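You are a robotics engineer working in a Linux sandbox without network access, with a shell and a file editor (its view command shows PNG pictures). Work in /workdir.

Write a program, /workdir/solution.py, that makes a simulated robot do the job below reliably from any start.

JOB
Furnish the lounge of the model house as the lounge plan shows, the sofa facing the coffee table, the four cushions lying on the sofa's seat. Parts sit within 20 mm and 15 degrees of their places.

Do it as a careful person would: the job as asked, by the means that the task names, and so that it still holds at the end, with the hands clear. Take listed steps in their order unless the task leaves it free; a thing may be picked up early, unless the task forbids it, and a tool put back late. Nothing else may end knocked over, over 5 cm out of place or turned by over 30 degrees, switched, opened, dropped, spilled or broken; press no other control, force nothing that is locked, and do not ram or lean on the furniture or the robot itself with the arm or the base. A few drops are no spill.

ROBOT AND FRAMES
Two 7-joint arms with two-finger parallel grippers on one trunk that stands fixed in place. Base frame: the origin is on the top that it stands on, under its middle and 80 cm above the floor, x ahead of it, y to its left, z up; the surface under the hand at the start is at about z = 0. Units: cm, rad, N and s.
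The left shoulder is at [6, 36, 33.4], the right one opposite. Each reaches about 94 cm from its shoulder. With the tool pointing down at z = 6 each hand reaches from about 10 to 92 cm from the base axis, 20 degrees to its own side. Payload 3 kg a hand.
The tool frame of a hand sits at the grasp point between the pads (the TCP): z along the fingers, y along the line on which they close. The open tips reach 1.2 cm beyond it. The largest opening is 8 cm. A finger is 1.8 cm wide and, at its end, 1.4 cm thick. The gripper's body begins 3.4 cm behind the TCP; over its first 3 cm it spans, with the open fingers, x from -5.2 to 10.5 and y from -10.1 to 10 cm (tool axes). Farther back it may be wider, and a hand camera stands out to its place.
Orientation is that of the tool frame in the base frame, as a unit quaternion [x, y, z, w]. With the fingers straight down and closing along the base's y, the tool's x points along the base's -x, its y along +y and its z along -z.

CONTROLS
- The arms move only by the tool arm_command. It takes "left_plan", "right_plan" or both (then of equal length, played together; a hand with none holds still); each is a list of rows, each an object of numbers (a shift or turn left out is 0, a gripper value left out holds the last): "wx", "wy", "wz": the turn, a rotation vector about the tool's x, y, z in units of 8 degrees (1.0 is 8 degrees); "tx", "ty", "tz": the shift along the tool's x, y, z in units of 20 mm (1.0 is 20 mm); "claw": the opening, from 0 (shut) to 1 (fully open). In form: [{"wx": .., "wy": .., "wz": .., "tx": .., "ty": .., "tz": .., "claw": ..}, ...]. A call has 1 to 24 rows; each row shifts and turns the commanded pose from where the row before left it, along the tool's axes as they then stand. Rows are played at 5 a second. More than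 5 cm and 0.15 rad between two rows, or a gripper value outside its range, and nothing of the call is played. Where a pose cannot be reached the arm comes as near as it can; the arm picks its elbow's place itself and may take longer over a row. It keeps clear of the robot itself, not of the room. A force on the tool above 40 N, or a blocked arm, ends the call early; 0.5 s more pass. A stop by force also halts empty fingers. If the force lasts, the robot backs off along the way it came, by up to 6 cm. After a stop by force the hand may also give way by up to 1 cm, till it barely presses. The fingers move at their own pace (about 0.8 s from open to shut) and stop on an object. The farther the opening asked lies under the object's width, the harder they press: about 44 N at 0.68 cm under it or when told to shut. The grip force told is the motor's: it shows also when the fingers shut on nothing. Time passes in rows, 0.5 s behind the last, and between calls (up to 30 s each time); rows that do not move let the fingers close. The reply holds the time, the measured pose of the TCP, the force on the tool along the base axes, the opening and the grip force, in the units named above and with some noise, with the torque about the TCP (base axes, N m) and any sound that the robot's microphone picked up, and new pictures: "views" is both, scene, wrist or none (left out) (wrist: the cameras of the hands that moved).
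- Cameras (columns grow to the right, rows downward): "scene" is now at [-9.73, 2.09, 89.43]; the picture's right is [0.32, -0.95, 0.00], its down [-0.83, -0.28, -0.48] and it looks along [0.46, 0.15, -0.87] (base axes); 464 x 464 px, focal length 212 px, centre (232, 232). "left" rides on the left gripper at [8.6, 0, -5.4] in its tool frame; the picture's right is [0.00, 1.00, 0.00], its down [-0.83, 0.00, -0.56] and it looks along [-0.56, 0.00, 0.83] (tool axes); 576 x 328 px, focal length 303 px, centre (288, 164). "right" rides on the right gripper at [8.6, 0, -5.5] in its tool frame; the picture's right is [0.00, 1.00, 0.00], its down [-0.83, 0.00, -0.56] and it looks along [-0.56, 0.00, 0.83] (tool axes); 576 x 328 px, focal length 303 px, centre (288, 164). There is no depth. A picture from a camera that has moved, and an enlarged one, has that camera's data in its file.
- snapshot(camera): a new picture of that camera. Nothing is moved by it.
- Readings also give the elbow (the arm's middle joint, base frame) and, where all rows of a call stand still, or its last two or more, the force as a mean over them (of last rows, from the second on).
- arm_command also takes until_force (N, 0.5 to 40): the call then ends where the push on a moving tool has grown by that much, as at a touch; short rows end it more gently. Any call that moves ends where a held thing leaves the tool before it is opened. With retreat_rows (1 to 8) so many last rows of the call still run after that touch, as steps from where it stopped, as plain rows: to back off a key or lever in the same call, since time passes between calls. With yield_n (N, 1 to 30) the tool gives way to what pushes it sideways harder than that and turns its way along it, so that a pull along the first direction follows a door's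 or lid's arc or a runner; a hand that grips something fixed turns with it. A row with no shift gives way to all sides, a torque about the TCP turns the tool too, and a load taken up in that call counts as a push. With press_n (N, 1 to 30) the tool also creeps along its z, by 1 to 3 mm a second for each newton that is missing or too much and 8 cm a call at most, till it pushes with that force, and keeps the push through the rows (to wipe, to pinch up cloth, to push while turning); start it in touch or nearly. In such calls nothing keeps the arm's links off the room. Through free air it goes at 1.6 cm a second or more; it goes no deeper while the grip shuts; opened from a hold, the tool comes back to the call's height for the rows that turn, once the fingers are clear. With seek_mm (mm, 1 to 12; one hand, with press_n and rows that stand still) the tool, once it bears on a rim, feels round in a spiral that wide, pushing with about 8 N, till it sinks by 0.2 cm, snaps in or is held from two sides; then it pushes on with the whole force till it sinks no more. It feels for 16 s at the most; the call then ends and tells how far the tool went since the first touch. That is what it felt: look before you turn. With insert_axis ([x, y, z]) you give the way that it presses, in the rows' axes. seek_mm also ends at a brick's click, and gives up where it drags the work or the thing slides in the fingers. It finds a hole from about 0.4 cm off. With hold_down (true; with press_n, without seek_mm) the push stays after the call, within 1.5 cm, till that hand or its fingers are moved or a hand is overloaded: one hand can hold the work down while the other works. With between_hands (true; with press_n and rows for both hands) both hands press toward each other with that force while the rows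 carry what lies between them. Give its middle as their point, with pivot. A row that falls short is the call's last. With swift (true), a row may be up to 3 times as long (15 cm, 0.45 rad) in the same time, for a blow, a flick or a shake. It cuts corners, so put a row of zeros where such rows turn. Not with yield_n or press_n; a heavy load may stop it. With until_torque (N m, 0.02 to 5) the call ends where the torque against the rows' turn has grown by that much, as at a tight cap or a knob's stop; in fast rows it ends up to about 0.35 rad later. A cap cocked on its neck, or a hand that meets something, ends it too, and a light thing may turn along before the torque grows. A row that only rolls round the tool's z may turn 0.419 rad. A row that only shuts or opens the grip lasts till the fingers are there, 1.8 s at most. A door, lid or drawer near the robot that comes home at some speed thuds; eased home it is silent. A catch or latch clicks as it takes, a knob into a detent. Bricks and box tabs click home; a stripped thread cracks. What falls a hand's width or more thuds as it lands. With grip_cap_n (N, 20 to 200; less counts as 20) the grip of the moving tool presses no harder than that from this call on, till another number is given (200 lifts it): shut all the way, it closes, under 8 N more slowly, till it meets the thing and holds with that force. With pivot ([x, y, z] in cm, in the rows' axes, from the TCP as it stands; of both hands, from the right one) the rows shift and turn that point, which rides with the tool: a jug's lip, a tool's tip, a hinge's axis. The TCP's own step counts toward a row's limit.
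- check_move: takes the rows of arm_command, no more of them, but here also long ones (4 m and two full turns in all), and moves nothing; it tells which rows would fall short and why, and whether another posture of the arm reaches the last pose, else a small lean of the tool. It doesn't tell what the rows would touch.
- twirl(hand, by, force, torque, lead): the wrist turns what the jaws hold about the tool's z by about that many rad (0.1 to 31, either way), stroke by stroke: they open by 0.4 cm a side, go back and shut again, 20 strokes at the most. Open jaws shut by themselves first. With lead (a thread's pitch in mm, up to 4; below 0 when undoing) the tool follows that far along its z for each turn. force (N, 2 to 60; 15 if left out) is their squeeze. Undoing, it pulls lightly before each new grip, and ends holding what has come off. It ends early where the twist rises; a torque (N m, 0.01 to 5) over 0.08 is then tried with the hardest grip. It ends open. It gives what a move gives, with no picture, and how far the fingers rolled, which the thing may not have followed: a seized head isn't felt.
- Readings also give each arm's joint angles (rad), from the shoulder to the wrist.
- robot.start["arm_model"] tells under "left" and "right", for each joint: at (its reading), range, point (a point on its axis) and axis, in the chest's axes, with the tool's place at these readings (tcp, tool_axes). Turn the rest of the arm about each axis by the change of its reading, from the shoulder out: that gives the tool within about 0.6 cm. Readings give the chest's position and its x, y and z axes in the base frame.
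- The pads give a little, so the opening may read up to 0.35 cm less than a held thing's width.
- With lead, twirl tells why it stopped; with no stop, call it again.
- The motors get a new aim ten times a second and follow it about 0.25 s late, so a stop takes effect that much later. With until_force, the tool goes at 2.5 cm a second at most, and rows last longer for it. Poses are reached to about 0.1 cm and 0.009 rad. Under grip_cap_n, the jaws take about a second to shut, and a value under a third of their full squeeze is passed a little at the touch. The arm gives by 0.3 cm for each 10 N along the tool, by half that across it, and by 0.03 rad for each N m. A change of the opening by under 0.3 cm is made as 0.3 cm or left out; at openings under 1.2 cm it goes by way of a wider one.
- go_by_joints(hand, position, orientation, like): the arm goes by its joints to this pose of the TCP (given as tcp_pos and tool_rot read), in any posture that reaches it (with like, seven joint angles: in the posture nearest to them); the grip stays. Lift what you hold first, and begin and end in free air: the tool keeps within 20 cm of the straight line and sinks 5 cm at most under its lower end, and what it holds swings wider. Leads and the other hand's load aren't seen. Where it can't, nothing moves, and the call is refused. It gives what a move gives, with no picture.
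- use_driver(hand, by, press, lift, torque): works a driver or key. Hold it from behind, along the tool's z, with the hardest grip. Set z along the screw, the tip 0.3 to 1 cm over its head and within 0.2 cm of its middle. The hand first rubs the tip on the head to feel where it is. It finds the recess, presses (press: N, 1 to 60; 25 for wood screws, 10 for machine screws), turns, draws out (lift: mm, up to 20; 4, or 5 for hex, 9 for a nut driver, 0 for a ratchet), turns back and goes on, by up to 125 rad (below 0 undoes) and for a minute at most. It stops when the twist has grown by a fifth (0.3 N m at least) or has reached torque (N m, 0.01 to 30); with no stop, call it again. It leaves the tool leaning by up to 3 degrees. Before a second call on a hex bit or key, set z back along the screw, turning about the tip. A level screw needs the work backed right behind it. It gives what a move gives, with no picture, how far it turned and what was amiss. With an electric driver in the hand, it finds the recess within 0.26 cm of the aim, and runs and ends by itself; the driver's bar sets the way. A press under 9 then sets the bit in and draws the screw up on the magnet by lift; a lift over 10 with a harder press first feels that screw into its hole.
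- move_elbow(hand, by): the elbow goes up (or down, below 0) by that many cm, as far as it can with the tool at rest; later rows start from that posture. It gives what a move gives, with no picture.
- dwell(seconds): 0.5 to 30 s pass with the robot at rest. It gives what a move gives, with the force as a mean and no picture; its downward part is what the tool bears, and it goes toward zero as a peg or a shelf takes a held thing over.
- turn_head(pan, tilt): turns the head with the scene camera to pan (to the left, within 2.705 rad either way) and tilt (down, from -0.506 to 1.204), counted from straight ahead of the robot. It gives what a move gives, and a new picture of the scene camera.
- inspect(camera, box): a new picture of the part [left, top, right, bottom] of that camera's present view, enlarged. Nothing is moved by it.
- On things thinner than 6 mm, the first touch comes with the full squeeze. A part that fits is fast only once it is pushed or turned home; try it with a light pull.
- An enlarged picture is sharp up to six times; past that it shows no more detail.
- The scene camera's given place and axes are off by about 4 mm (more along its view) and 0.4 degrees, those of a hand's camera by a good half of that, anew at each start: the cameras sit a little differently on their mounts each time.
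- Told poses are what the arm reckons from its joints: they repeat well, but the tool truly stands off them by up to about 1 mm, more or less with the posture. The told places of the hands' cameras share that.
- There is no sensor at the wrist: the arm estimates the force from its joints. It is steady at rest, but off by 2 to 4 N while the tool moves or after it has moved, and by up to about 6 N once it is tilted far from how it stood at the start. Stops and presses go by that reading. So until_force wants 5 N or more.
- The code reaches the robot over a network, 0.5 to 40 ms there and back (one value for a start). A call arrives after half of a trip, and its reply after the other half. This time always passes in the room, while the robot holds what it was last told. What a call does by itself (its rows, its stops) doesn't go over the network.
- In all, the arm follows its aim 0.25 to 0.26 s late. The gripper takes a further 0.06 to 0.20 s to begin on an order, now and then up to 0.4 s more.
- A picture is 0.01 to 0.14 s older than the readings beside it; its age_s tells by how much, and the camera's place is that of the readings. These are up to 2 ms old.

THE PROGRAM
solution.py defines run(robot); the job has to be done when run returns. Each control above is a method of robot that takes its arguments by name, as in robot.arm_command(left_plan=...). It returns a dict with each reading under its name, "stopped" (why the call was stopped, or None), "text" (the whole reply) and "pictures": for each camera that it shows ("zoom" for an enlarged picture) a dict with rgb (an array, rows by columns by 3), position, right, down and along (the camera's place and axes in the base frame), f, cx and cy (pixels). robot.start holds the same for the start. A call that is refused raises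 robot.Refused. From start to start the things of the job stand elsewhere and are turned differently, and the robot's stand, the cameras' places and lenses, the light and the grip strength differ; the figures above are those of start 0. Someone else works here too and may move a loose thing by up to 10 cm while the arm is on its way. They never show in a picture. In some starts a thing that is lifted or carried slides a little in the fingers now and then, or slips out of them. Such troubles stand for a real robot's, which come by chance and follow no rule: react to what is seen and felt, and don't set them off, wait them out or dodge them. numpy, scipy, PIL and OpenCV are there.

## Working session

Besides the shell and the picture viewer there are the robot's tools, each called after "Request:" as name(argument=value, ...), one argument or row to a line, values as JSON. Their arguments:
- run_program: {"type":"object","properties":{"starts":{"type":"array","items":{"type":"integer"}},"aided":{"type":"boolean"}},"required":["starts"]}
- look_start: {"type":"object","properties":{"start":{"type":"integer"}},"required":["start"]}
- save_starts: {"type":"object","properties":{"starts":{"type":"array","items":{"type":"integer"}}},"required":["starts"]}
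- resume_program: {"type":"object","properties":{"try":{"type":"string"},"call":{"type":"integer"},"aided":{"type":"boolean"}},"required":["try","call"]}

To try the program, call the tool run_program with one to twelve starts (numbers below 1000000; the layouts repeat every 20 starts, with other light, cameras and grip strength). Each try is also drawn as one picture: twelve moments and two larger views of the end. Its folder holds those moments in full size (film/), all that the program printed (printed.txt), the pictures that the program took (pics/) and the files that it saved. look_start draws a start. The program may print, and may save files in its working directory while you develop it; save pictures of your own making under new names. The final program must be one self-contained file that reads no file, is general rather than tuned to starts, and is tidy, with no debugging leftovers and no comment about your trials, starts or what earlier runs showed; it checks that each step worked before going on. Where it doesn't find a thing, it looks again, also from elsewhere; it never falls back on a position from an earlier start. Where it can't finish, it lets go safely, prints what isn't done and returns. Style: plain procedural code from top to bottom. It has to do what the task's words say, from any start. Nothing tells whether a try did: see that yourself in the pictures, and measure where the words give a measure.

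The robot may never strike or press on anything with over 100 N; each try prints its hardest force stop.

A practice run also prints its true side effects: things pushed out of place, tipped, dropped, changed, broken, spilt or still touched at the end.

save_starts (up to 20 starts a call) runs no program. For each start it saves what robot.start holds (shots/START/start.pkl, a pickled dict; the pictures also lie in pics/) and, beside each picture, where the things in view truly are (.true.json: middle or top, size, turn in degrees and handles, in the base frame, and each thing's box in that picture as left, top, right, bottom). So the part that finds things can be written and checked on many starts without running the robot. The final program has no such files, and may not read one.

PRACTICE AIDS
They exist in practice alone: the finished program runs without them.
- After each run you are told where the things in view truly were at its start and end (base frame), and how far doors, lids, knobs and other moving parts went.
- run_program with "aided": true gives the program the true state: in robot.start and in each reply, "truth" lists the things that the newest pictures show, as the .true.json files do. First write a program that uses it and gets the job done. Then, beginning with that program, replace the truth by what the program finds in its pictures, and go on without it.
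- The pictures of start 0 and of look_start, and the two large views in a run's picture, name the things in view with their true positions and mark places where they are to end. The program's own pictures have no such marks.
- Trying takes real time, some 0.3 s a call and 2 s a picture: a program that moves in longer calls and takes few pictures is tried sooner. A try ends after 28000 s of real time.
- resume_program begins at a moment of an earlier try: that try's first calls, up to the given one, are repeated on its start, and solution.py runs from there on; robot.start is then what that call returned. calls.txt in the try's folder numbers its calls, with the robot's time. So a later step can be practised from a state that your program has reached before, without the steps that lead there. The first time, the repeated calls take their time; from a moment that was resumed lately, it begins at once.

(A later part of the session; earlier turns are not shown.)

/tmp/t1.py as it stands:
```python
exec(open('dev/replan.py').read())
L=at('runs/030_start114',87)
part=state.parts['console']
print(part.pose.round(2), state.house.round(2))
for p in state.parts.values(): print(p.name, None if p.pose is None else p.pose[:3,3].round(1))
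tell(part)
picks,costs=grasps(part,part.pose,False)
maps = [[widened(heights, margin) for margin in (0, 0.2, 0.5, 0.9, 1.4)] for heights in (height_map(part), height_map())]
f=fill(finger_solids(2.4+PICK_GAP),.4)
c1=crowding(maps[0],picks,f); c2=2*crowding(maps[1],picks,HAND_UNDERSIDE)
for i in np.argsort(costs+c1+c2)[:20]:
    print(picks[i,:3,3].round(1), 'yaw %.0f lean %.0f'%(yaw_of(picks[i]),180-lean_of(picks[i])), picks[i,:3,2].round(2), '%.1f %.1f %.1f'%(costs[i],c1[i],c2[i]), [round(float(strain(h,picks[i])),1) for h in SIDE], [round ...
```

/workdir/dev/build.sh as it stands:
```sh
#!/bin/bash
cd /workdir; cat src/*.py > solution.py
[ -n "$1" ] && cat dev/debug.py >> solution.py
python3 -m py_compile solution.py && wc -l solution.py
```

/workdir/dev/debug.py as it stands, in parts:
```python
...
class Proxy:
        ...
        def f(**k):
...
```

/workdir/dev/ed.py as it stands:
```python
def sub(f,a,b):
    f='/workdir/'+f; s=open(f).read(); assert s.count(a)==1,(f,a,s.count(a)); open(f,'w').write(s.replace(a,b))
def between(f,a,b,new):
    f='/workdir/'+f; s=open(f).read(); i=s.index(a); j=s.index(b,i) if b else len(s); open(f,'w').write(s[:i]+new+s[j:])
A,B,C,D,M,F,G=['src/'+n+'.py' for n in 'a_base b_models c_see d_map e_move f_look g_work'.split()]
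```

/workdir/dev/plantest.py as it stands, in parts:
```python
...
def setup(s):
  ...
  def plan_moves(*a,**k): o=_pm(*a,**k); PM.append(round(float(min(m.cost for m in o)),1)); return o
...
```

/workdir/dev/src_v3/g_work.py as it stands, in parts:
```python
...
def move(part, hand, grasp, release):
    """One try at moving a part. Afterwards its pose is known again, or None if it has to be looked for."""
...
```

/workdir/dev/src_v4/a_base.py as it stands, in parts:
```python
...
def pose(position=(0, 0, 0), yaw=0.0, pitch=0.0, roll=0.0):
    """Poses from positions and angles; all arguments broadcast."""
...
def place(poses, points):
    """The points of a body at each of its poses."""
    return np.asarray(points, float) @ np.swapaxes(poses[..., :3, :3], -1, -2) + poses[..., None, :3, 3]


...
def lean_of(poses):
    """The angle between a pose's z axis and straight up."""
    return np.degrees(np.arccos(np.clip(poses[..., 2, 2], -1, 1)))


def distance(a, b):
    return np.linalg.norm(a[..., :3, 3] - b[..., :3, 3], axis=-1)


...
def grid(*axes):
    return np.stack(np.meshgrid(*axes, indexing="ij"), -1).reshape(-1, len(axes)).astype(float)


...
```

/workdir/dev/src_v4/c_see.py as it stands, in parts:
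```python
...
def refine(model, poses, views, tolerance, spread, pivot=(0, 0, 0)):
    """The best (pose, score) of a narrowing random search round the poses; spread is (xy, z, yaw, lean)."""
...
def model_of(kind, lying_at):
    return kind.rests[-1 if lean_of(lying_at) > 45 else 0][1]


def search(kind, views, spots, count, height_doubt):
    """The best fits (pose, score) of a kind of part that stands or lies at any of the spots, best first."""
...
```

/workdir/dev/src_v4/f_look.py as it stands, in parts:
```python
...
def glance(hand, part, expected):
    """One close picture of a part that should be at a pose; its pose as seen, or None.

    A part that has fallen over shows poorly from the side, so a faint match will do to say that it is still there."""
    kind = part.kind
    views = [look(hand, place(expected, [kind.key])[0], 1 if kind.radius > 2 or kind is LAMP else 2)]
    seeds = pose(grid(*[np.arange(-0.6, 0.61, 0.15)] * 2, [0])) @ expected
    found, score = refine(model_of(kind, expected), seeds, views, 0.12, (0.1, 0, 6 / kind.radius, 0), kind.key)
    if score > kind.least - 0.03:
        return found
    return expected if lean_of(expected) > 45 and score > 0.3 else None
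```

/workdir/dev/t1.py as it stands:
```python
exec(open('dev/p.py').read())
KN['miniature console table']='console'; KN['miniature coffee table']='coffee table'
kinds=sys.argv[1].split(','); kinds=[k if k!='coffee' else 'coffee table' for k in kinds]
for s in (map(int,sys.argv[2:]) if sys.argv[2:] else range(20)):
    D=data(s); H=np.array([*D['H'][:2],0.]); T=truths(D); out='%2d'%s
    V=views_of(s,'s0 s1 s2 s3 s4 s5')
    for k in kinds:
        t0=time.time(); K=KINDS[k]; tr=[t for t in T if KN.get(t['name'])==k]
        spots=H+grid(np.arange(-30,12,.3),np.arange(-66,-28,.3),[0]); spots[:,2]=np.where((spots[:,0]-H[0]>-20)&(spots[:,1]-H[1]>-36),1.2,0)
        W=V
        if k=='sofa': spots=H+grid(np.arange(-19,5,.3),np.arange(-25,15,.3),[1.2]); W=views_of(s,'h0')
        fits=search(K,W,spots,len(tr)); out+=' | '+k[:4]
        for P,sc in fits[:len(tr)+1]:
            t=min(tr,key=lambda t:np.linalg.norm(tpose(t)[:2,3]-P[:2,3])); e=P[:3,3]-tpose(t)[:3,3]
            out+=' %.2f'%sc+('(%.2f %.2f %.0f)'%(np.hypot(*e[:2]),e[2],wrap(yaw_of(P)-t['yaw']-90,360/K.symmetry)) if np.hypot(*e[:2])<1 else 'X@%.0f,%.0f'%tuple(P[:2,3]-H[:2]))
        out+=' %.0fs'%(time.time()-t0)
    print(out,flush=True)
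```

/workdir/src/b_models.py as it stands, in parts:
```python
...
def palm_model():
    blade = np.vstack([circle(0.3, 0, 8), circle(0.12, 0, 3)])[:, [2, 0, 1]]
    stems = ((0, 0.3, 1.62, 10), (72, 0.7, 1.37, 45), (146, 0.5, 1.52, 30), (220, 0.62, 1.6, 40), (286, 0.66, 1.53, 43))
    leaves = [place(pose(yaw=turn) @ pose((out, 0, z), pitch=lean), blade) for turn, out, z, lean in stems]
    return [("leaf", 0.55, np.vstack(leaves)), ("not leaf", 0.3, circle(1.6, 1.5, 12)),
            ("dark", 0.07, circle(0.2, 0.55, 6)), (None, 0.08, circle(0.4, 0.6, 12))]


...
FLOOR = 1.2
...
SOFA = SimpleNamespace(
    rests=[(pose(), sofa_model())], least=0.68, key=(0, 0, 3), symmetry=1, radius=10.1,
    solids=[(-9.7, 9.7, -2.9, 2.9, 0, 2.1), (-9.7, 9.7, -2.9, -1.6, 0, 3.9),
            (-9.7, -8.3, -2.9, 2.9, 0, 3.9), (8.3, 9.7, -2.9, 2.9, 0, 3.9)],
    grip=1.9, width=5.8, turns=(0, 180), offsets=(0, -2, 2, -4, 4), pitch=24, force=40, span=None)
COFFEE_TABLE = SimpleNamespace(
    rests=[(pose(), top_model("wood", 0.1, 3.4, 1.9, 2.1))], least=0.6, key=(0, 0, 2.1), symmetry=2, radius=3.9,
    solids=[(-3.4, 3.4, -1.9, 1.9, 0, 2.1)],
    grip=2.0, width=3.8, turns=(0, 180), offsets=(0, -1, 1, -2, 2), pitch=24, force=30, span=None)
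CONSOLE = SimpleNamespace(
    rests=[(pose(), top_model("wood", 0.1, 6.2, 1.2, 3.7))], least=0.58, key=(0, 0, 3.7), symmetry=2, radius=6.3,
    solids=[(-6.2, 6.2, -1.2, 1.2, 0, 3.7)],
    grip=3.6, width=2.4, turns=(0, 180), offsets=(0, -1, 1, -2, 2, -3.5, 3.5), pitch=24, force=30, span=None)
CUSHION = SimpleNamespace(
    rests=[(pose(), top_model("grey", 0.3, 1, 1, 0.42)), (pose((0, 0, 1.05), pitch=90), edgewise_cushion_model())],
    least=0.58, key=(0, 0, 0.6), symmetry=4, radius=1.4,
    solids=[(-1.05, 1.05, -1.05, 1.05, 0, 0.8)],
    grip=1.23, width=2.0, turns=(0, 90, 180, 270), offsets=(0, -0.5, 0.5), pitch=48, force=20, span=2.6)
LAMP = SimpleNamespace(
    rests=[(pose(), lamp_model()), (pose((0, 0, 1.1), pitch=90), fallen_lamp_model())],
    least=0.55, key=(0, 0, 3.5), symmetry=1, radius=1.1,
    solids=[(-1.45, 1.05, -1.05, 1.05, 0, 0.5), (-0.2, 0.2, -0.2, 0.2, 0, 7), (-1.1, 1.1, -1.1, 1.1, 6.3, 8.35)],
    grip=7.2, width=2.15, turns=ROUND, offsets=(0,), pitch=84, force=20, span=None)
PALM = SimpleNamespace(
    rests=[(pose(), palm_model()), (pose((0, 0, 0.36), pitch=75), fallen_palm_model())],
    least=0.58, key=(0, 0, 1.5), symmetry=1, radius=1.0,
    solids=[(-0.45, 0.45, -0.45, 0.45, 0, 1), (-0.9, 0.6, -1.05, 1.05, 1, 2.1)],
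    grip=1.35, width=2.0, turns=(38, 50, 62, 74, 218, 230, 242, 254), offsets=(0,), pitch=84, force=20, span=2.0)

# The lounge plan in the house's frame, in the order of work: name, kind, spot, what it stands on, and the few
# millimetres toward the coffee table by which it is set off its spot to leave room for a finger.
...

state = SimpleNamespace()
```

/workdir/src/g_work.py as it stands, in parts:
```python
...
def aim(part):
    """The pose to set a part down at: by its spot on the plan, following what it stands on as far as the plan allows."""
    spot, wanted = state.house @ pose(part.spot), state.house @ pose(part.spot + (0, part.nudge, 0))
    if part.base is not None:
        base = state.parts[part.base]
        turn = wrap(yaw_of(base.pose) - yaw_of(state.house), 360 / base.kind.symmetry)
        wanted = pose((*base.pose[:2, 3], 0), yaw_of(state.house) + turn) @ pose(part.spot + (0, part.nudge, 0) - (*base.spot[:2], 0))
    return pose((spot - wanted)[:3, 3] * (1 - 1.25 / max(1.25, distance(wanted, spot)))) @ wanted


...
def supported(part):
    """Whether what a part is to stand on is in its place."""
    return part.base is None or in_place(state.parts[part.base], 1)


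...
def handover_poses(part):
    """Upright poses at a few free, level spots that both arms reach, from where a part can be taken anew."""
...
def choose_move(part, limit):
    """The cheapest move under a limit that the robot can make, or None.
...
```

```bash
cd /workdir; for r in runs/023* runs/025* runs/030*; do echo "== $r"; grep -a "search floor lamp\|glance lamp\|MOVED lamp" $r/log.txt | awk '/search/{ if($5>0.6 && $7 ~ /^-?0\./) printf "s%s ",$9} /glance/{printf "g%s ",$9} /MOVED/{printf "M "}' ; echo; grep -a "search potted palm\|glance palm\|MOVED palm" $r/log.txt | sed 's/^\[ *[0-9]*\]//' | awk '/search/{ if($4>0.55 && $6 ~ /^-?0\./) printf "s%s ",$8} /glance/{printf "g%s ",$8} /MOVED/{printf "M "}'; echo; done 2>&1 | head -60
```

```text
== runs/023_start10
gyaw gyaw M s2 s-0 s1 
s-2 s-1 s-3 s4 s4 g-2 g-3 M s-9 g-6 g5 M s-5 g-62 M s-173 s-174 g-173 g-138 M s-4 g-6 g-10 M s-2 
== runs/023_start17
gyaw gyaw M s3 s-3 s2 s-2 s3 
s-6 s-7 s0 s-2 g2 g1 M s-1 s-10 s-3 s-11 s-5 s-3 
== runs/023_start6
gyaw gyaw M s1 s2 
s-1 s-1 s-13 s-5 g-8 g-10 M s-4 s-4 
== runs/023_start9
gyaw gyaw M s2 g2 g3 M s-0 s0 
s-2 s0 s-1 g-2 g-6 M s-2 s-1 
== runs/025_start101
gyaw gyaw M s3 s1 s2 s1 s1 
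s-4 s-2 s-4 s-2 g-3 g37 M s168 g180 g-155 M s176 g169 g167 M s177 g178 g165 M s171 g176 M s171 g176 M s172 g175 M s172 g175 M s171 g176 M s171 g175 M s172 g174 M s172 g176 M s171 g176 M s171 g176 M s171 g175 M s172 g176 M s171 g175 M s171 g174 M s172 g175 M s172 g176 M 
== runs/025_start103
gyaw gyaw M s-2 
s-10 s-2 s-3 g1 g1 M s-4 
== runs/025_start107
gyaw g0 M s1 s-1 
s-5 s-3 s-3 g-10 g-14 M s-6 s-5 
== runs/025_start111
gyaw gyaw M s3 
s-4 s-7 s-1 s-3 g0 g-5 M s-2 
== runs/025_start118
gyaw gyaw M s1 
s0 s-2 s-2 s-1 g-4 g-3 M s-4 
== runs/025_start119
gyaw gyaw M s0 s1 
s-2 s-7 s-11 s-3 g-1 g-2 M s-5 s-5 
== runs/030_start100
gyaw gyaw M s1 s2 
s-3 s-3 s-4 g-2 g-7 M s-2 
== runs/030_start102
gyaw g11 M s2 
s-6 s-8 s-2 g-2 g0 M s-7 
== runs/030_start114
gyaw g3 M s-0 g2 g6 M s-1 s4 s-3 s-0 s3 
s-137 s-4 s-3 
== runs/030_start115
gyaw g5 M s2 s-0 
s-2 s0 s-2 s-1 g-6 g-6 M s-4 s-2 
== runs/030_start116
gyaw g3 M s2 s3 
s-2 s-1 s-2 g-2 g-3 M s-3 s-4 
== runs/030_start121
gyaw gyaw M s1 s2 
s-2 s-4 s-6 s-3 g-14 g-4 M s-3 s-3 s-4 
```

```bash
cd /workdir && cp -r src dev/src_v5 && python3 - <<'EOF'
import re,glob,numpy as np
S={}
for r in sorted(glob.glob('runs/02[0-9]*')+glob.glob('runs/030*')):
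    try: lines=open(r+'/log.txt',errors='ignore').read().split('\n')
    except: continue
    z=None; prev=''
    for l in lines:
        m=re.search(r'scan \[.*\] ([\d.]+) (-?\d+) views',l)
        if m: z=m.group(1); prev='scan'
        m=re.search(r'search (floor lamp|potted palm) ([\d.]+) err (-?[\d.]+),(-?[\d.]+),(-?[\d.]+) yaw (-?\d+) lean (\d+)/(\d+)',l)
        if m and abs(float(m.group(3)))<.6 and abs(float(m.group(4)))<.6 and int(m.group(8))<10 and int(m.group(7))<10: S.setdefault((m.group(1),'scan',z),[]).append(int(m.group(6)))
        m=re.search(r'glance (lamp|palm) #\d+ ([\d.]+) err (-?[\d.]+),(-?[\d.]+),(-?[\d.]+) yaw (-?\d+) lean (\d+)/(\d+)',l)
        if m and abs(float(m.group(3)))<.6 and int(m.group(8))<10 and 'REJ' not in l: S.setdefault((m.group(1),'glance',prev),[]).append(int(m.group(6)))
        if 'glance' in l: prev='after'
for k,v in sorted(S.items()): v=np.array(v); print(k,len(v),'med',np.median(v),'pct',np.percentile(v,[0,5,25,75,95,100]).round())
EOF
```

```text
('floor lamp', 'scan', '1') 55 med 1.0 pct [-5. -3. -2.  2.  4. 96.]
('floor lamp', 'scan', '1.4') 47 med 1.0 pct [-3. -2.  0.  2.  3.  4.]
('floor lamp', 'scan', '2.0') 28 med 1.0 pct [-2. -2.  0.  2.  4.  6.]
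('lamp', 'glance', 'after') 22 med 3.0 pct [-4. -1.  1.  6. 10. 11.]
('lamp', 'glance', 'scan') 26 med 2.0 pct [-2. -2.  1.  3.  8.  9.]
('palm', 'glance', 'after') 17 med -4.0 pct [-138.  -39.   -7.   -2.    2.    5.]
('palm', 'glance', 'scan') 20 med -2.0 pct [-14. -10.  -5.  -1.   1.   2.]
('potted palm', 'scan', '1') 51 med -3.0 pct [-137.  -12.   -6.   -2.    0.    0.]
('potted palm', 'scan', '1.4') 24 med -4.0 pct [-11.  -7.  -4.  -2.  -1.  -1.]
('potted palm', 'scan', '2.0') 25 med -3.0 pct [-10.  -5.  -4.  -2.  -1.  -1.]
```

```bash
cd /workdir && cat dev/plantest.py && python3 - <<'EOF'
exec(open('dev/ed.py').read())
sub(B,"stems = ((0, 0.3, 1.62, 10), (72, 0.7, 1.37, 45), (146, 0.5, 1.52, 30), (220, 0.62, 1.6, 40), (286, 0.66, 1.53, 43))",
      "stems = ((-3, 0.3, 1.62, 10), (69, 0.7, 1.37, 45), (143, 0.5, 1.52, 30), (217, 0.62, 1.6, 40), (283, 0.66, 1.53, 43))")
sub(F,"""    found, score = refine(model_of(kind, expected), seeds, views, 0.12, (0.1, 0, 6 / kind.radius, 0), kind.key)
""","""    spin = 6 / kind.radius if kind.radius > 1.2 else 0
    found, score = refine(model_of(kind, expected), seeds, views, 0.12, (0.1, 0, spin, 0), kind.key)
""")
sub(F,"""    A part that has fallen over shows poorly from the side, so a faint match will do to say that it is still there.""",
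"""    One picture doesn't tell how a small round part is turned, so that is left as expected. A part that has fallen over
    shows poorly from the side, so a faint match will do to say that it is still there.""")
sub(B,"offsets=(0, -1, 1, -2, 2, -3.5, 3.5), pitch=24","offsets=(0, -1, 1, -2, 2, -3.5, 3.5, -4.8, 4.8), pitch=36")
between(B,"# The lounge plan in the house's frame","state = SimpleNamespace()",'''# The lounge plan in the house's frame, in the order of work: name, kind, spot, the part that it stands on or against,
# and how far toward the coffee table it is shifted, counted from that part, to leave room for a finger.
PLAN = [("lamp", LAMP, (9.25, -16.8, FLOOR), None, 0),
        ("sofa", SOFA, (-1.0, -10.5, FLOOR), None, 0.35),
        ("console", CONSOLE, (-1.0, -15.55, FLOOR), "sofa", -1.25),
        ("coffee table", COFFEE_TABLE, (-1.0, -1.8, FLOOR), None, 0),
        ("back blue cushion", CUSHION, (4.8, -9.78, FLOOR + 2.1), "sofa", 0.65),
        ("back grey cushion", CUSHION, (1.0, -9.78, FLOOR + 2.1), "sofa", 0.65),
        ("front grey cushion", CUSHION, (-3.0, -9.78, FLOOR + 2.1), "sofa", 0.65),
        ("front blue cushion", CUSHION, (-6.8, -9.78, FLOOR + 2.1), "sofa", 0.65),
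        ("palm", PALM, (2.5, -15.6, FLOOR + 3.7), "console", 0.05)]

''')
sub(G,"(1 - 1.25 / max(1.25, distance(wanted, spot)))","(1 - 1.3 / max(1.3, distance(wanted, spot)))")
sub(G,"following what it stands on as far as the plan allows","following its base as far as the plan allows")
sub(G,"Whether what a part is to stand on is in its place.","Whether what a part is to stand on or against is in its place.")
EOF
python3 /tmp/t1.py | head -16
```

```text
exec(open('dev/p.py').read())
def setup(s):
    D=data(s); T=truths(D)
    state.readings={}
    for h in SIDE:
        P=parking(h); state.readings[h+'_tcp_pos']=P[:3,3]; state.readings[h+'_tool_rot']=Rotation.from_matrix(P[:3,:3]).as_quat()
    state.parts = {name: SimpleNamespace(name=name, kind=kind, spot=np.array(spot), base=base, nudge=nudge, pose=None,last_seen=None, failed=[], mistaken=[]) for name, kind, spot, base, nudge in PLAN}
    fix_house(pose(D['H'])); cl=[np.zeros((0,3))]
    for t in T:
        if t['name'] in KN:
            p=[p for p in state.parts.values() if p.kind is KN[t['name']] and p.pose is None]
            if p:
                p[0].pose=tpose(t)
                if t['tilt']>45: p[0].pose=pose((*t['centre'][:2],.42),t['yaw'],77)@pose((0,0,-1))
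                p[0].last_seen=p[0].pose[:3,3]
        elif 'size' in t and t['name']!='model house' and t['centre'][1]<D['H'][1]-36:
            a,b,c=np.array(t['size'])/2
            cl.append(place(pose(t['centre'],t['yaw']),fill([(-a,a,-b,b,c,c)],.2)))
    state.clutter=np.vstack(cl); state.clutter=state.clutter[state.clutter[:,2]>.25]
if __name__=='__main__':
  reachable=lambda *a: True; make_way=lambda h: None
  _pm=plan_moves; PM=[]
  def plan_moves(*a,**k): o=_pm(*a,**k); PM.append(round(float(min(m.cost for m in o)),1)); return o
  cv2.setNumThreads(1)
  for s in map(int,sys.argv[1:]):
    setup(s); t0=time.time(); out='%2d'%s
    for limit in (10,20,90):
      for p in state.parts.values():
        for k in range(4):
            if p.pose is None or in_place(p) or not supported(p): break
            o=choose_move(p,90 if state.fixed[cells(p.last_seen)] else limit); nm=p.name.split()[-1][:4] if p.kind is not CUSHION else 'c'
            if o is None: out+=' (%s %.0f)'%(nm,min(PM[-2:])); break
            h,g,r=o.hand,o.grasp,o.release; z=route(h,g,r,p,np.linalg.inv(p.pose)@g)[:,2,3].max()-max(g[2,3],r[2,3])
            p.pose=r@np.linalg.inv(g)@p.pose; p.last_seen=p.pose[:3,3]
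            out+=' %s%s:%s%.0f'%(nm,'' if in_place(p) else '>',h[0],o.cost)+'!'*(o.span!=p.kind.width)+('/%.0f'%(180-lean_of(g)) if lean_of(g)<179 else '')+('^%.0f'%z if z>9 else '')
    print(out,'t',round(time.time()-t0),flush=True)
[[  0.96  -0.28   0.    35.4 ]
 [  0.28   0.96   0.   -14.5 ]
 [  0.     0.     1.     0.05]
 [  0.     0.     0.     1.  ]] [[ 1.    0.    0.   44.95]
 [-0.    1.    0.   25.96]
 [ 0.    0.    1.    0.  ]
 [ 0.    0.    0.    1.  ]]
lamp [54.2  9.3  1.2]
sofa [44.1 15.5  1.3]
console [ 35.4 -14.5   0. ]
coffee table [44.  24.2  1.2]
back blue cushion [ 25.4 -14.6   0. ]
back grey cushion [45.8 16.8  3.3]
front grey cushion [42.  16.8  3.3]
front blue cushion [38.  16.7  3.3]
palm [ 38.4 -29.3   0.1]
```

```bash
cd /workdir && python3 /tmp/t1.py | sed -n 17,24p; (python3 dev/plantest.py 0 1 2 3 4 5 6 7 8 9 > /tmp/pa.txt 2>&1 & python3 dev/plantest.py 10 11 12 13 14 15 16 17 18 19 > /tmp/pb.txt 2>&1; wait); cat /tmp/pa.txt /tmp/pb.txt
```

```text
console [ 35.4 -14.5   0. ] [5.1, 6.2, 9.6] ('left', array([ 40. , -13.2,   3.7]), -164, 0, array([48.9,  9.2,  4.8]), -180, 0)
[ 40.  -13.2   3.7] yaw -164 lean 0 [-0. -0. -1.] 2.3 0.0 0.5 [0.0, 0.2] [0.0, 0.2]
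[ 40.  -13.2   3.7] yaw 16 lean 0 [ 0.  0. -1.] 2.3 0.0 0.5 [0.2, 0.0] [0.2, 0.0]
[ 40.  -13.2   3.7] yaw 16 lean 12 [-0.2  -0.06 -0.98] 3.1 0.0 0.0 [0.2, 0.0] [0.2, 0.0]
[ 38.8 -13.5   3.7] yaw 16 lean 24 [-0.39 -0.11 -0.91] 3.3 0.0 0.0 [0.2, 0.0] [0.2, 0.0]
[ 37.3 -13.9   3.7] yaw 16 lean 36 [-0.57 -0.16 -0.81] 3.4 0.0 0.3 [0.2, 0.0] [0.2, 0.0]
[ 40.  -13.2   3.7] yaw 16 lean 24 [-0.39 -0.11 -0.91] 3.9 0.0 0.0 [0.2, 0.0] [0.2, 0.0]
[ 38.8 -13.5   3.7] yaw 16 lean 36 [-0.57 -0.16 -0.81] 4.1 0.0 0.0 [0.2, 0.0] [0.2, 0.0]
 0 lamp:l2 sofa:r9/24 cons:l4 tabl:l1 c:l9 c:l8 c:l5 (c 14) palm:l1 c:l11 t 17
 1 lamp:r2 sofa:r1 cons:l5^9 tabl:l1 (c 16) c:l8/12 c:l4 c:r9 palm:r10/36 c>:r16/12 c:r8 t 18
 2 lamp:r2 sofa:r1 cons:l4 tabl:l1 c:l8 c:r8 c:l4 c:l9 palm:l1 t 16
 3 lamp:l2 sofa:l3 cons:l6^9 tabl:l2 c:l9 (c 11) c:l3 (c 14) palm:l5/12 c>:r11 c:l8 c:l13/12 t 19
 4 lamp:r3/12 sofa:r1 cons:l5 tabl:l1 c:l8 c:l8 c:l5 (c 17) palm:l2 c:l13/12 t 16
 5 lamp:l4 sofa:r1 cons:l5^9 tabl:l1 c:l8 c:l8 c:l4 c:r10 palm:l4/12 t 15
 6 lamp:l2^9 sofa>:l9/12 sofa:l2 cons:r8/12 tabl:l1 c:l9 (c 13) c:l2 (c 16) palm:l1 c:l11/12 c:l12 t 18
 7 lamp:l2^9 sofa:r9/24 cons:l5 tabl:l1 (c 12) c:l4/12 c:l6 (c 14) palm:l1 c>:r12 c:l8 c:l11 t 19
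 8 lamp:r3/12 sofa:r1 cons:l5^9 tabl:l1 c:l8 c:l8 c:l5 (c 14) palm:l5 c:l9 t 17
 9 lamp>:r6 lamp:l2^9 sofa>:l21/24 sofa:l5 cons:l6 tabl:l3 c:l9 (c 16) c:l4/12^13 (c 17) palm:l3 c:l11 c:l14/24 t 23
10 lamp:l3 sofa:r9/24 cons:l4 tabl:l1 (c 12) c:l4/12 c:l5 (c 14) (palm 11) c>:r12 c:l8 c:l10/12 palm>:r11/5 palm>:l6/29 palm:l1 t 29
11 lamp:l3/12 sofa>:l12/12 sofa:l4 cons:l7 tabl:l3 (c 13) c:l9/24 c:l6^13 (c 15) palm:l4 c>:r13 c:l8 c:l12/12 t 21
12 lamp:r2 sofa:r1 cons:r6^9 tabl:l1 c:l8 c:l9 c:l4 (c 17) palm:l1 c:l13/12 t 15
13 lamp:l2/12 sofa:r1 cons:l3 tabl:l1 (c 15) c:l6/12 c:l7/12 c:r9 palm:l1 c:r10 t 16
14 lamp>:l4 lamp:r1 sofa:r1 cons:l6^9 tabl:l1 c:l8 c:l8 c:r8/12 c:l9 palm:l2 t 18
15 lamp:r3/12 sofa:r1 cons:l6^9 tabl:l1 c:l9 c:l9 c:l4 c:l10/12 palm:l1 t 14
16 lamp:r3/12 sofa:r1 cons:l4 tabl:l1 (c 14) c>:l9/12 c:l4/12 c:l4 (c 20) palm:l1 c:l12 c:l17 t 19
17 lamp:r5/12 sofa:r1 cons:l4 tabl:r1 c:l8 c:l8 c:l4 c:l10 palm:l1 t 15
18 lamp:l1 sofa:l1 cons:l8 tabl:l5/12 (c 12) c:l10/36 c:l4 (c 12) palm:l1 c:l12/12 c>:r12 c:l8 t 19
19 lamp:l1 sofa:l2 cons:l6 tabl:l4 (c 15) c:l7/24 c:l10/12 (c 13) palm:l2 c:l12 c>:r13 c:l9 t 20
```

```bash
cd /workdir && sed 's#^exec(open(.dev/p.py.).read())#exec(open("dev/p.py").read().replace("src/*.py","dev/src_v5/*.py"))#' dev/plantest.py > /tmp/pt5.py && (python3 /tmp/pt5.py 0 1 2 3 9 > /tmp/pa.txt 2>&1 & python3 /tmp/pt5.py 10 14 16 18 19 > /tmp/pb.txt 2>&1; wait); cat /tmp/pa.txt /tmp/pb.txt
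```

```text
 0 lamp:l2 sofa:r9/24 tabl:l1 c:l6 c:l3 c:l5 c:l7 cons:l4 palm:l1 t 16
 1 lamp:r2 sofa:r1 tabl:l1 (c 18) c:l8/12 c:l4 c:r9 cons:l5^9 palm:r10/36 c>:r16/12 c:r8 t 18
 2 lamp:r2 sofa:r1 tabl:l1 c:l8 c:r8 c:l4 c:l9 cons:l4 palm:l1 t 15
 3 lamp:l2 sofa:l3 tabl:l2 c:l4 c>:r7 c:l3 c:l6/12 c:l8/12 cons:l6^9 palm:l4/12 t 17
 9 lamp>:r6 lamp:l2^9 sofa>:l21/24 sofa:l5 tabl:l3 c:l4 c:l7 c:l7/12 c:l10/24 cons:l6 palm:l3 t 21
10 lamp:l3 sofa:r9/24 tabl:l1 c:l8/12 c:l3 c:l4 c:l6/12 cons:l4 (palm 11) palm>:r11/5 palm>:l6/29 palm:l1 t 24
14 lamp>:l4 lamp:r1 sofa:r1 tabl:l1 c:l8 c:l8 c:l9/12 c:l9 cons:l9/12 palm:l2 t 18
16 lamp:r3/12 sofa:r1 tabl:l1 (c 16) c>:l9/12 c:l4/12 c:l4 (c 20) cons:l4 palm:l1 c:l12 c:l17 t 19
18 lamp:l1 sofa:l1 tabl:l8 c:l7/12 c>:r7 c:l3 c:l3 c>:r7 c:l4 cons:l8 palm:l1 t 18
19 lamp:l1 sofa:l2 tabl:l4 c:l7 c:l7/12 c:l8/12 c>:r8 c:l4 cons:l6 palm:l2 t 17
```

```bash
cd /workdir && sed -i 's/"sofa", 0.65)/"sofa", 0.7)/; s/FLOOR), None, 0.35)/FLOOR), None, 0.3)/; s/"sofa", -1.25)/"sofa", -1.2)/' src/b_models.py && (python3 dev/plantest.py 0 1 2 3 9 > /tmp/pa.txt 2>&1 & python3 dev/plantest.py 10 14 16 18 19 > /tmp/pb.txt 2>&1; wait); cat /tmp/pa.txt /tmp/pb.txt
```

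```text
 0 lamp:l2 sofa:r9/24 cons:l4 tabl:l1 c:l5 c:l3 c:l4 c:l7 palm:l1 t 17
 1 lamp:r2 sofa:r1 cons:l5^9 tabl:l1 (c 16) c:l8/12 c:l4 c:r9 palm:r10/36 c>:r16/12 c:r8 t 18
 2 lamp:r2 sofa:r1 cons:l4 tabl:l1 c:l8 c:r8 c:l4 c:l9 palm:l1 t 16
 3 lamp:l2 sofa:l3 cons:l6^9 tabl:l2 c:l4 c>:r7 c:l3 c:l6/12 c:l8/12 palm:l4/12 t 18
 9 lamp>:r6 lamp:l2^9 sofa>:l21/24 sofa:l5 cons:l6 tabl:l3 c:l4 c:l7 c:l7/12 c:l10/24 palm:l3 t 20
10 lamp:l3 sofa:r9/24 cons:l4 tabl:l1 c>:r8 c:l4 c:l3 c:l4 c:l6/12 (palm 11) palm>:r11/5 palm>:l6/29 palm:l1 t 28
14 lamp>:l4 lamp:r1 sofa:r1 cons:l6^9 tabl:l1 c:l8 c:l8 c:r8/12 c:l9 palm:l2 t 18
16 lamp:r3/12 sofa:r1 cons:l4 tabl:l1 (c 14) c>:l9/12 c:l4/12 c:l4 (c 20) palm:l1 c:l12 c:l17 t 20
18 lamp:l1 sofa:l1 cons:l8 tabl:l5/12 c:l7/12 c>:r7 c:l3 c:l3 c>:r7 c:l4 palm:l1 t 18
19 lamp:l1 sofa:l2 cons:l6 tabl:l4 c:l7 c:l7/12 c:l8/12 c>:r8 c:l4 palm:l2 t 17
```

```bash
cd /workdir && python3 - <<'EOF'
exec(open('dev/ed.py').read())
between(G,"    It goes straight to the part's place, or else","    for move in sorted(moves",'''    It goes straight to the part's place, a little farther off its neighbour if a finger needs that, or else to a spot
    where the other hand or another grasp can take the part. A part that has fallen over is first stood up at such a spot.
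    A small part that is hemmed in may be taken there askew."""
    shift, turn = grid(np.unique([0, 0.2 * np.sign(part.nudge)]), np.arange(0, 360, 360 / part.kind.symmetry)).T
    goals, extra, stops = aim(part) @ pose(np.outer(shift, (0, 1, 0)), turn), 25 * abs(shift), handover_poses(part)
    if lean_of(part.pose) > 45:
        goals, extra, stops = stops, 0.0, stops @ pose(part.kind.rests[-1][0][:3, 3] - part.pose[:3, 3]) @ part.pose
    onward = np.array([3 + min(move.cost for move in plan_moves(part, stop, goals, extra)) for stop in stops])
    moves = plan_moves(part, part.pose, goals, extra) + plan_moves(part, part.pose, stops, onward)
    if part.kind.span:
        moves += plan_moves(part, part.pose, stops, onward + 5, askew=True)
''')
EOF
cat > /tmp/t2.py <<'EOF'
exec(open('dev/plantest.py').read().split("if __name__")[0])
reachable=lambda *a: True; make_way=lambda h: None
# goal costs against the sofa's measured offset
for s in (2,0):
  for dy,dyaw in ((-.4,0),(-.3,1),(-.2,-1),(0,0),(.3,0),(.6,1),(.8,0),(.95,-1)):
    setup(s); out='%d sofa %.2f:'%(s,dy)
    for p in state.parts.values():
        if p.name=='sofa': p.pose=state.house@pose(p.spot+(0,dy,0),dyaw); continue
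        if p.name in('lamp','coffee table'): p.pose=aim(p); continue
        o=choose_move(p,200)
        if o is None: out+=' NONE'; continue
        q=o.release@np.linalg.inv(o.grasp)@p.pose; d=(q-state.house@pose(p.spot))[1,3]
        out+=' %s %.0f(%.2f)'%(p.name.split()[-1][:3],o.cost,d if abs(d)<3 else 9); p.pose=q if abs(d)<3 else aim(p)
    print(out,flush=True)
EOF
python3 /tmp/t2.py
```

```text
2 sofa -0.40: con 8(-1.30) cus 4(0.30) cus 4(0.30) cus 3(0.30) cus 4(0.30) pal 1(-1.25)
2 sofa -0.30: con 6(-1.30) cus 5(0.50) cus 8(0.43) cus 3(0.36) cus 4(0.30) pal 1(-1.19)
2 sofa -0.20: con 5(-1.30) cus 7(0.40) cus 5(0.46) cus 3(0.53) cus 8(0.60) pal 1(-1.30)
2 sofa 0.00: con 4(-1.20) cus 4(0.70) cus 4(0.70) cus 3(0.70) cus 4(0.70) pal 1(-1.15)
2 sofa 0.30: con 4(-0.90) cus 8(1.00) cus 8(1.00) cus 4(1.00) cus 9(1.00) pal 1(-0.85)
2 sofa 0.60: con 2(-0.60) cus 9(1.30) cus 4(1.30) cus 4(1.26) cus 7(1.20) pal 1(-0.49)
2 sofa 0.80: con 2(-0.40) cus 8(1.30) cus 8(1.30) cus 4(1.30) cus 9(1.30) pal 1(-0.35)
2 sofa 0.95: con 4(-0.25) cus 8(1.30) cus 13(1.50) cus 4(1.30) cus 14(1.50) pal 1(-0.26)
0 sofa -0.40: con 8(-1.30) cus 5(0.30) cus 3(0.30) cus 4(0.30) cus 7(0.30) pal 1(-1.25)
0 sofa -0.30: con 6(-1.30) cus 6(0.50) cus 8(0.43) cus 4(0.36) cus 7(0.30) pal 1(-1.19)
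0 sofa -0.20: con 5(-1.30) cus 9(0.40) cus 4(0.46) cus 4(0.53) cus 11(0.60) pal 1(-1.30)
0 sofa 0.00: con 4(-1.20) cus 5(0.70) cus 3(0.70) cus 4(0.70) cus 7(0.70) pal 1(-1.15)
0 sofa 0.30: con 4(-0.90) cus 5(1.00) cus 3(1.00) cus 4(1.00) cus 7(1.00) pal 1(-0.85)
0 sofa 0.60: con 3(-0.60) cus 11(1.30) cus 3(1.30) cus 5(1.26) cus 9(1.20) pal 1(-0.49)
0 sofa 0.80: con 2(-0.40) cus 9(1.30) cus 8(1.30) cus 5(1.30) cus 11(1.30) pal 1(-0.35)
0 sofa 0.95: con 4(-0.25) cus 9(1.30) cus 13(1.50) cus 5(1.30) cus 16(1.50) pal 1(-0.26)
```

```bash
cd /workdir && dev/build.sh debug
```

```text
1173 solution.py
```

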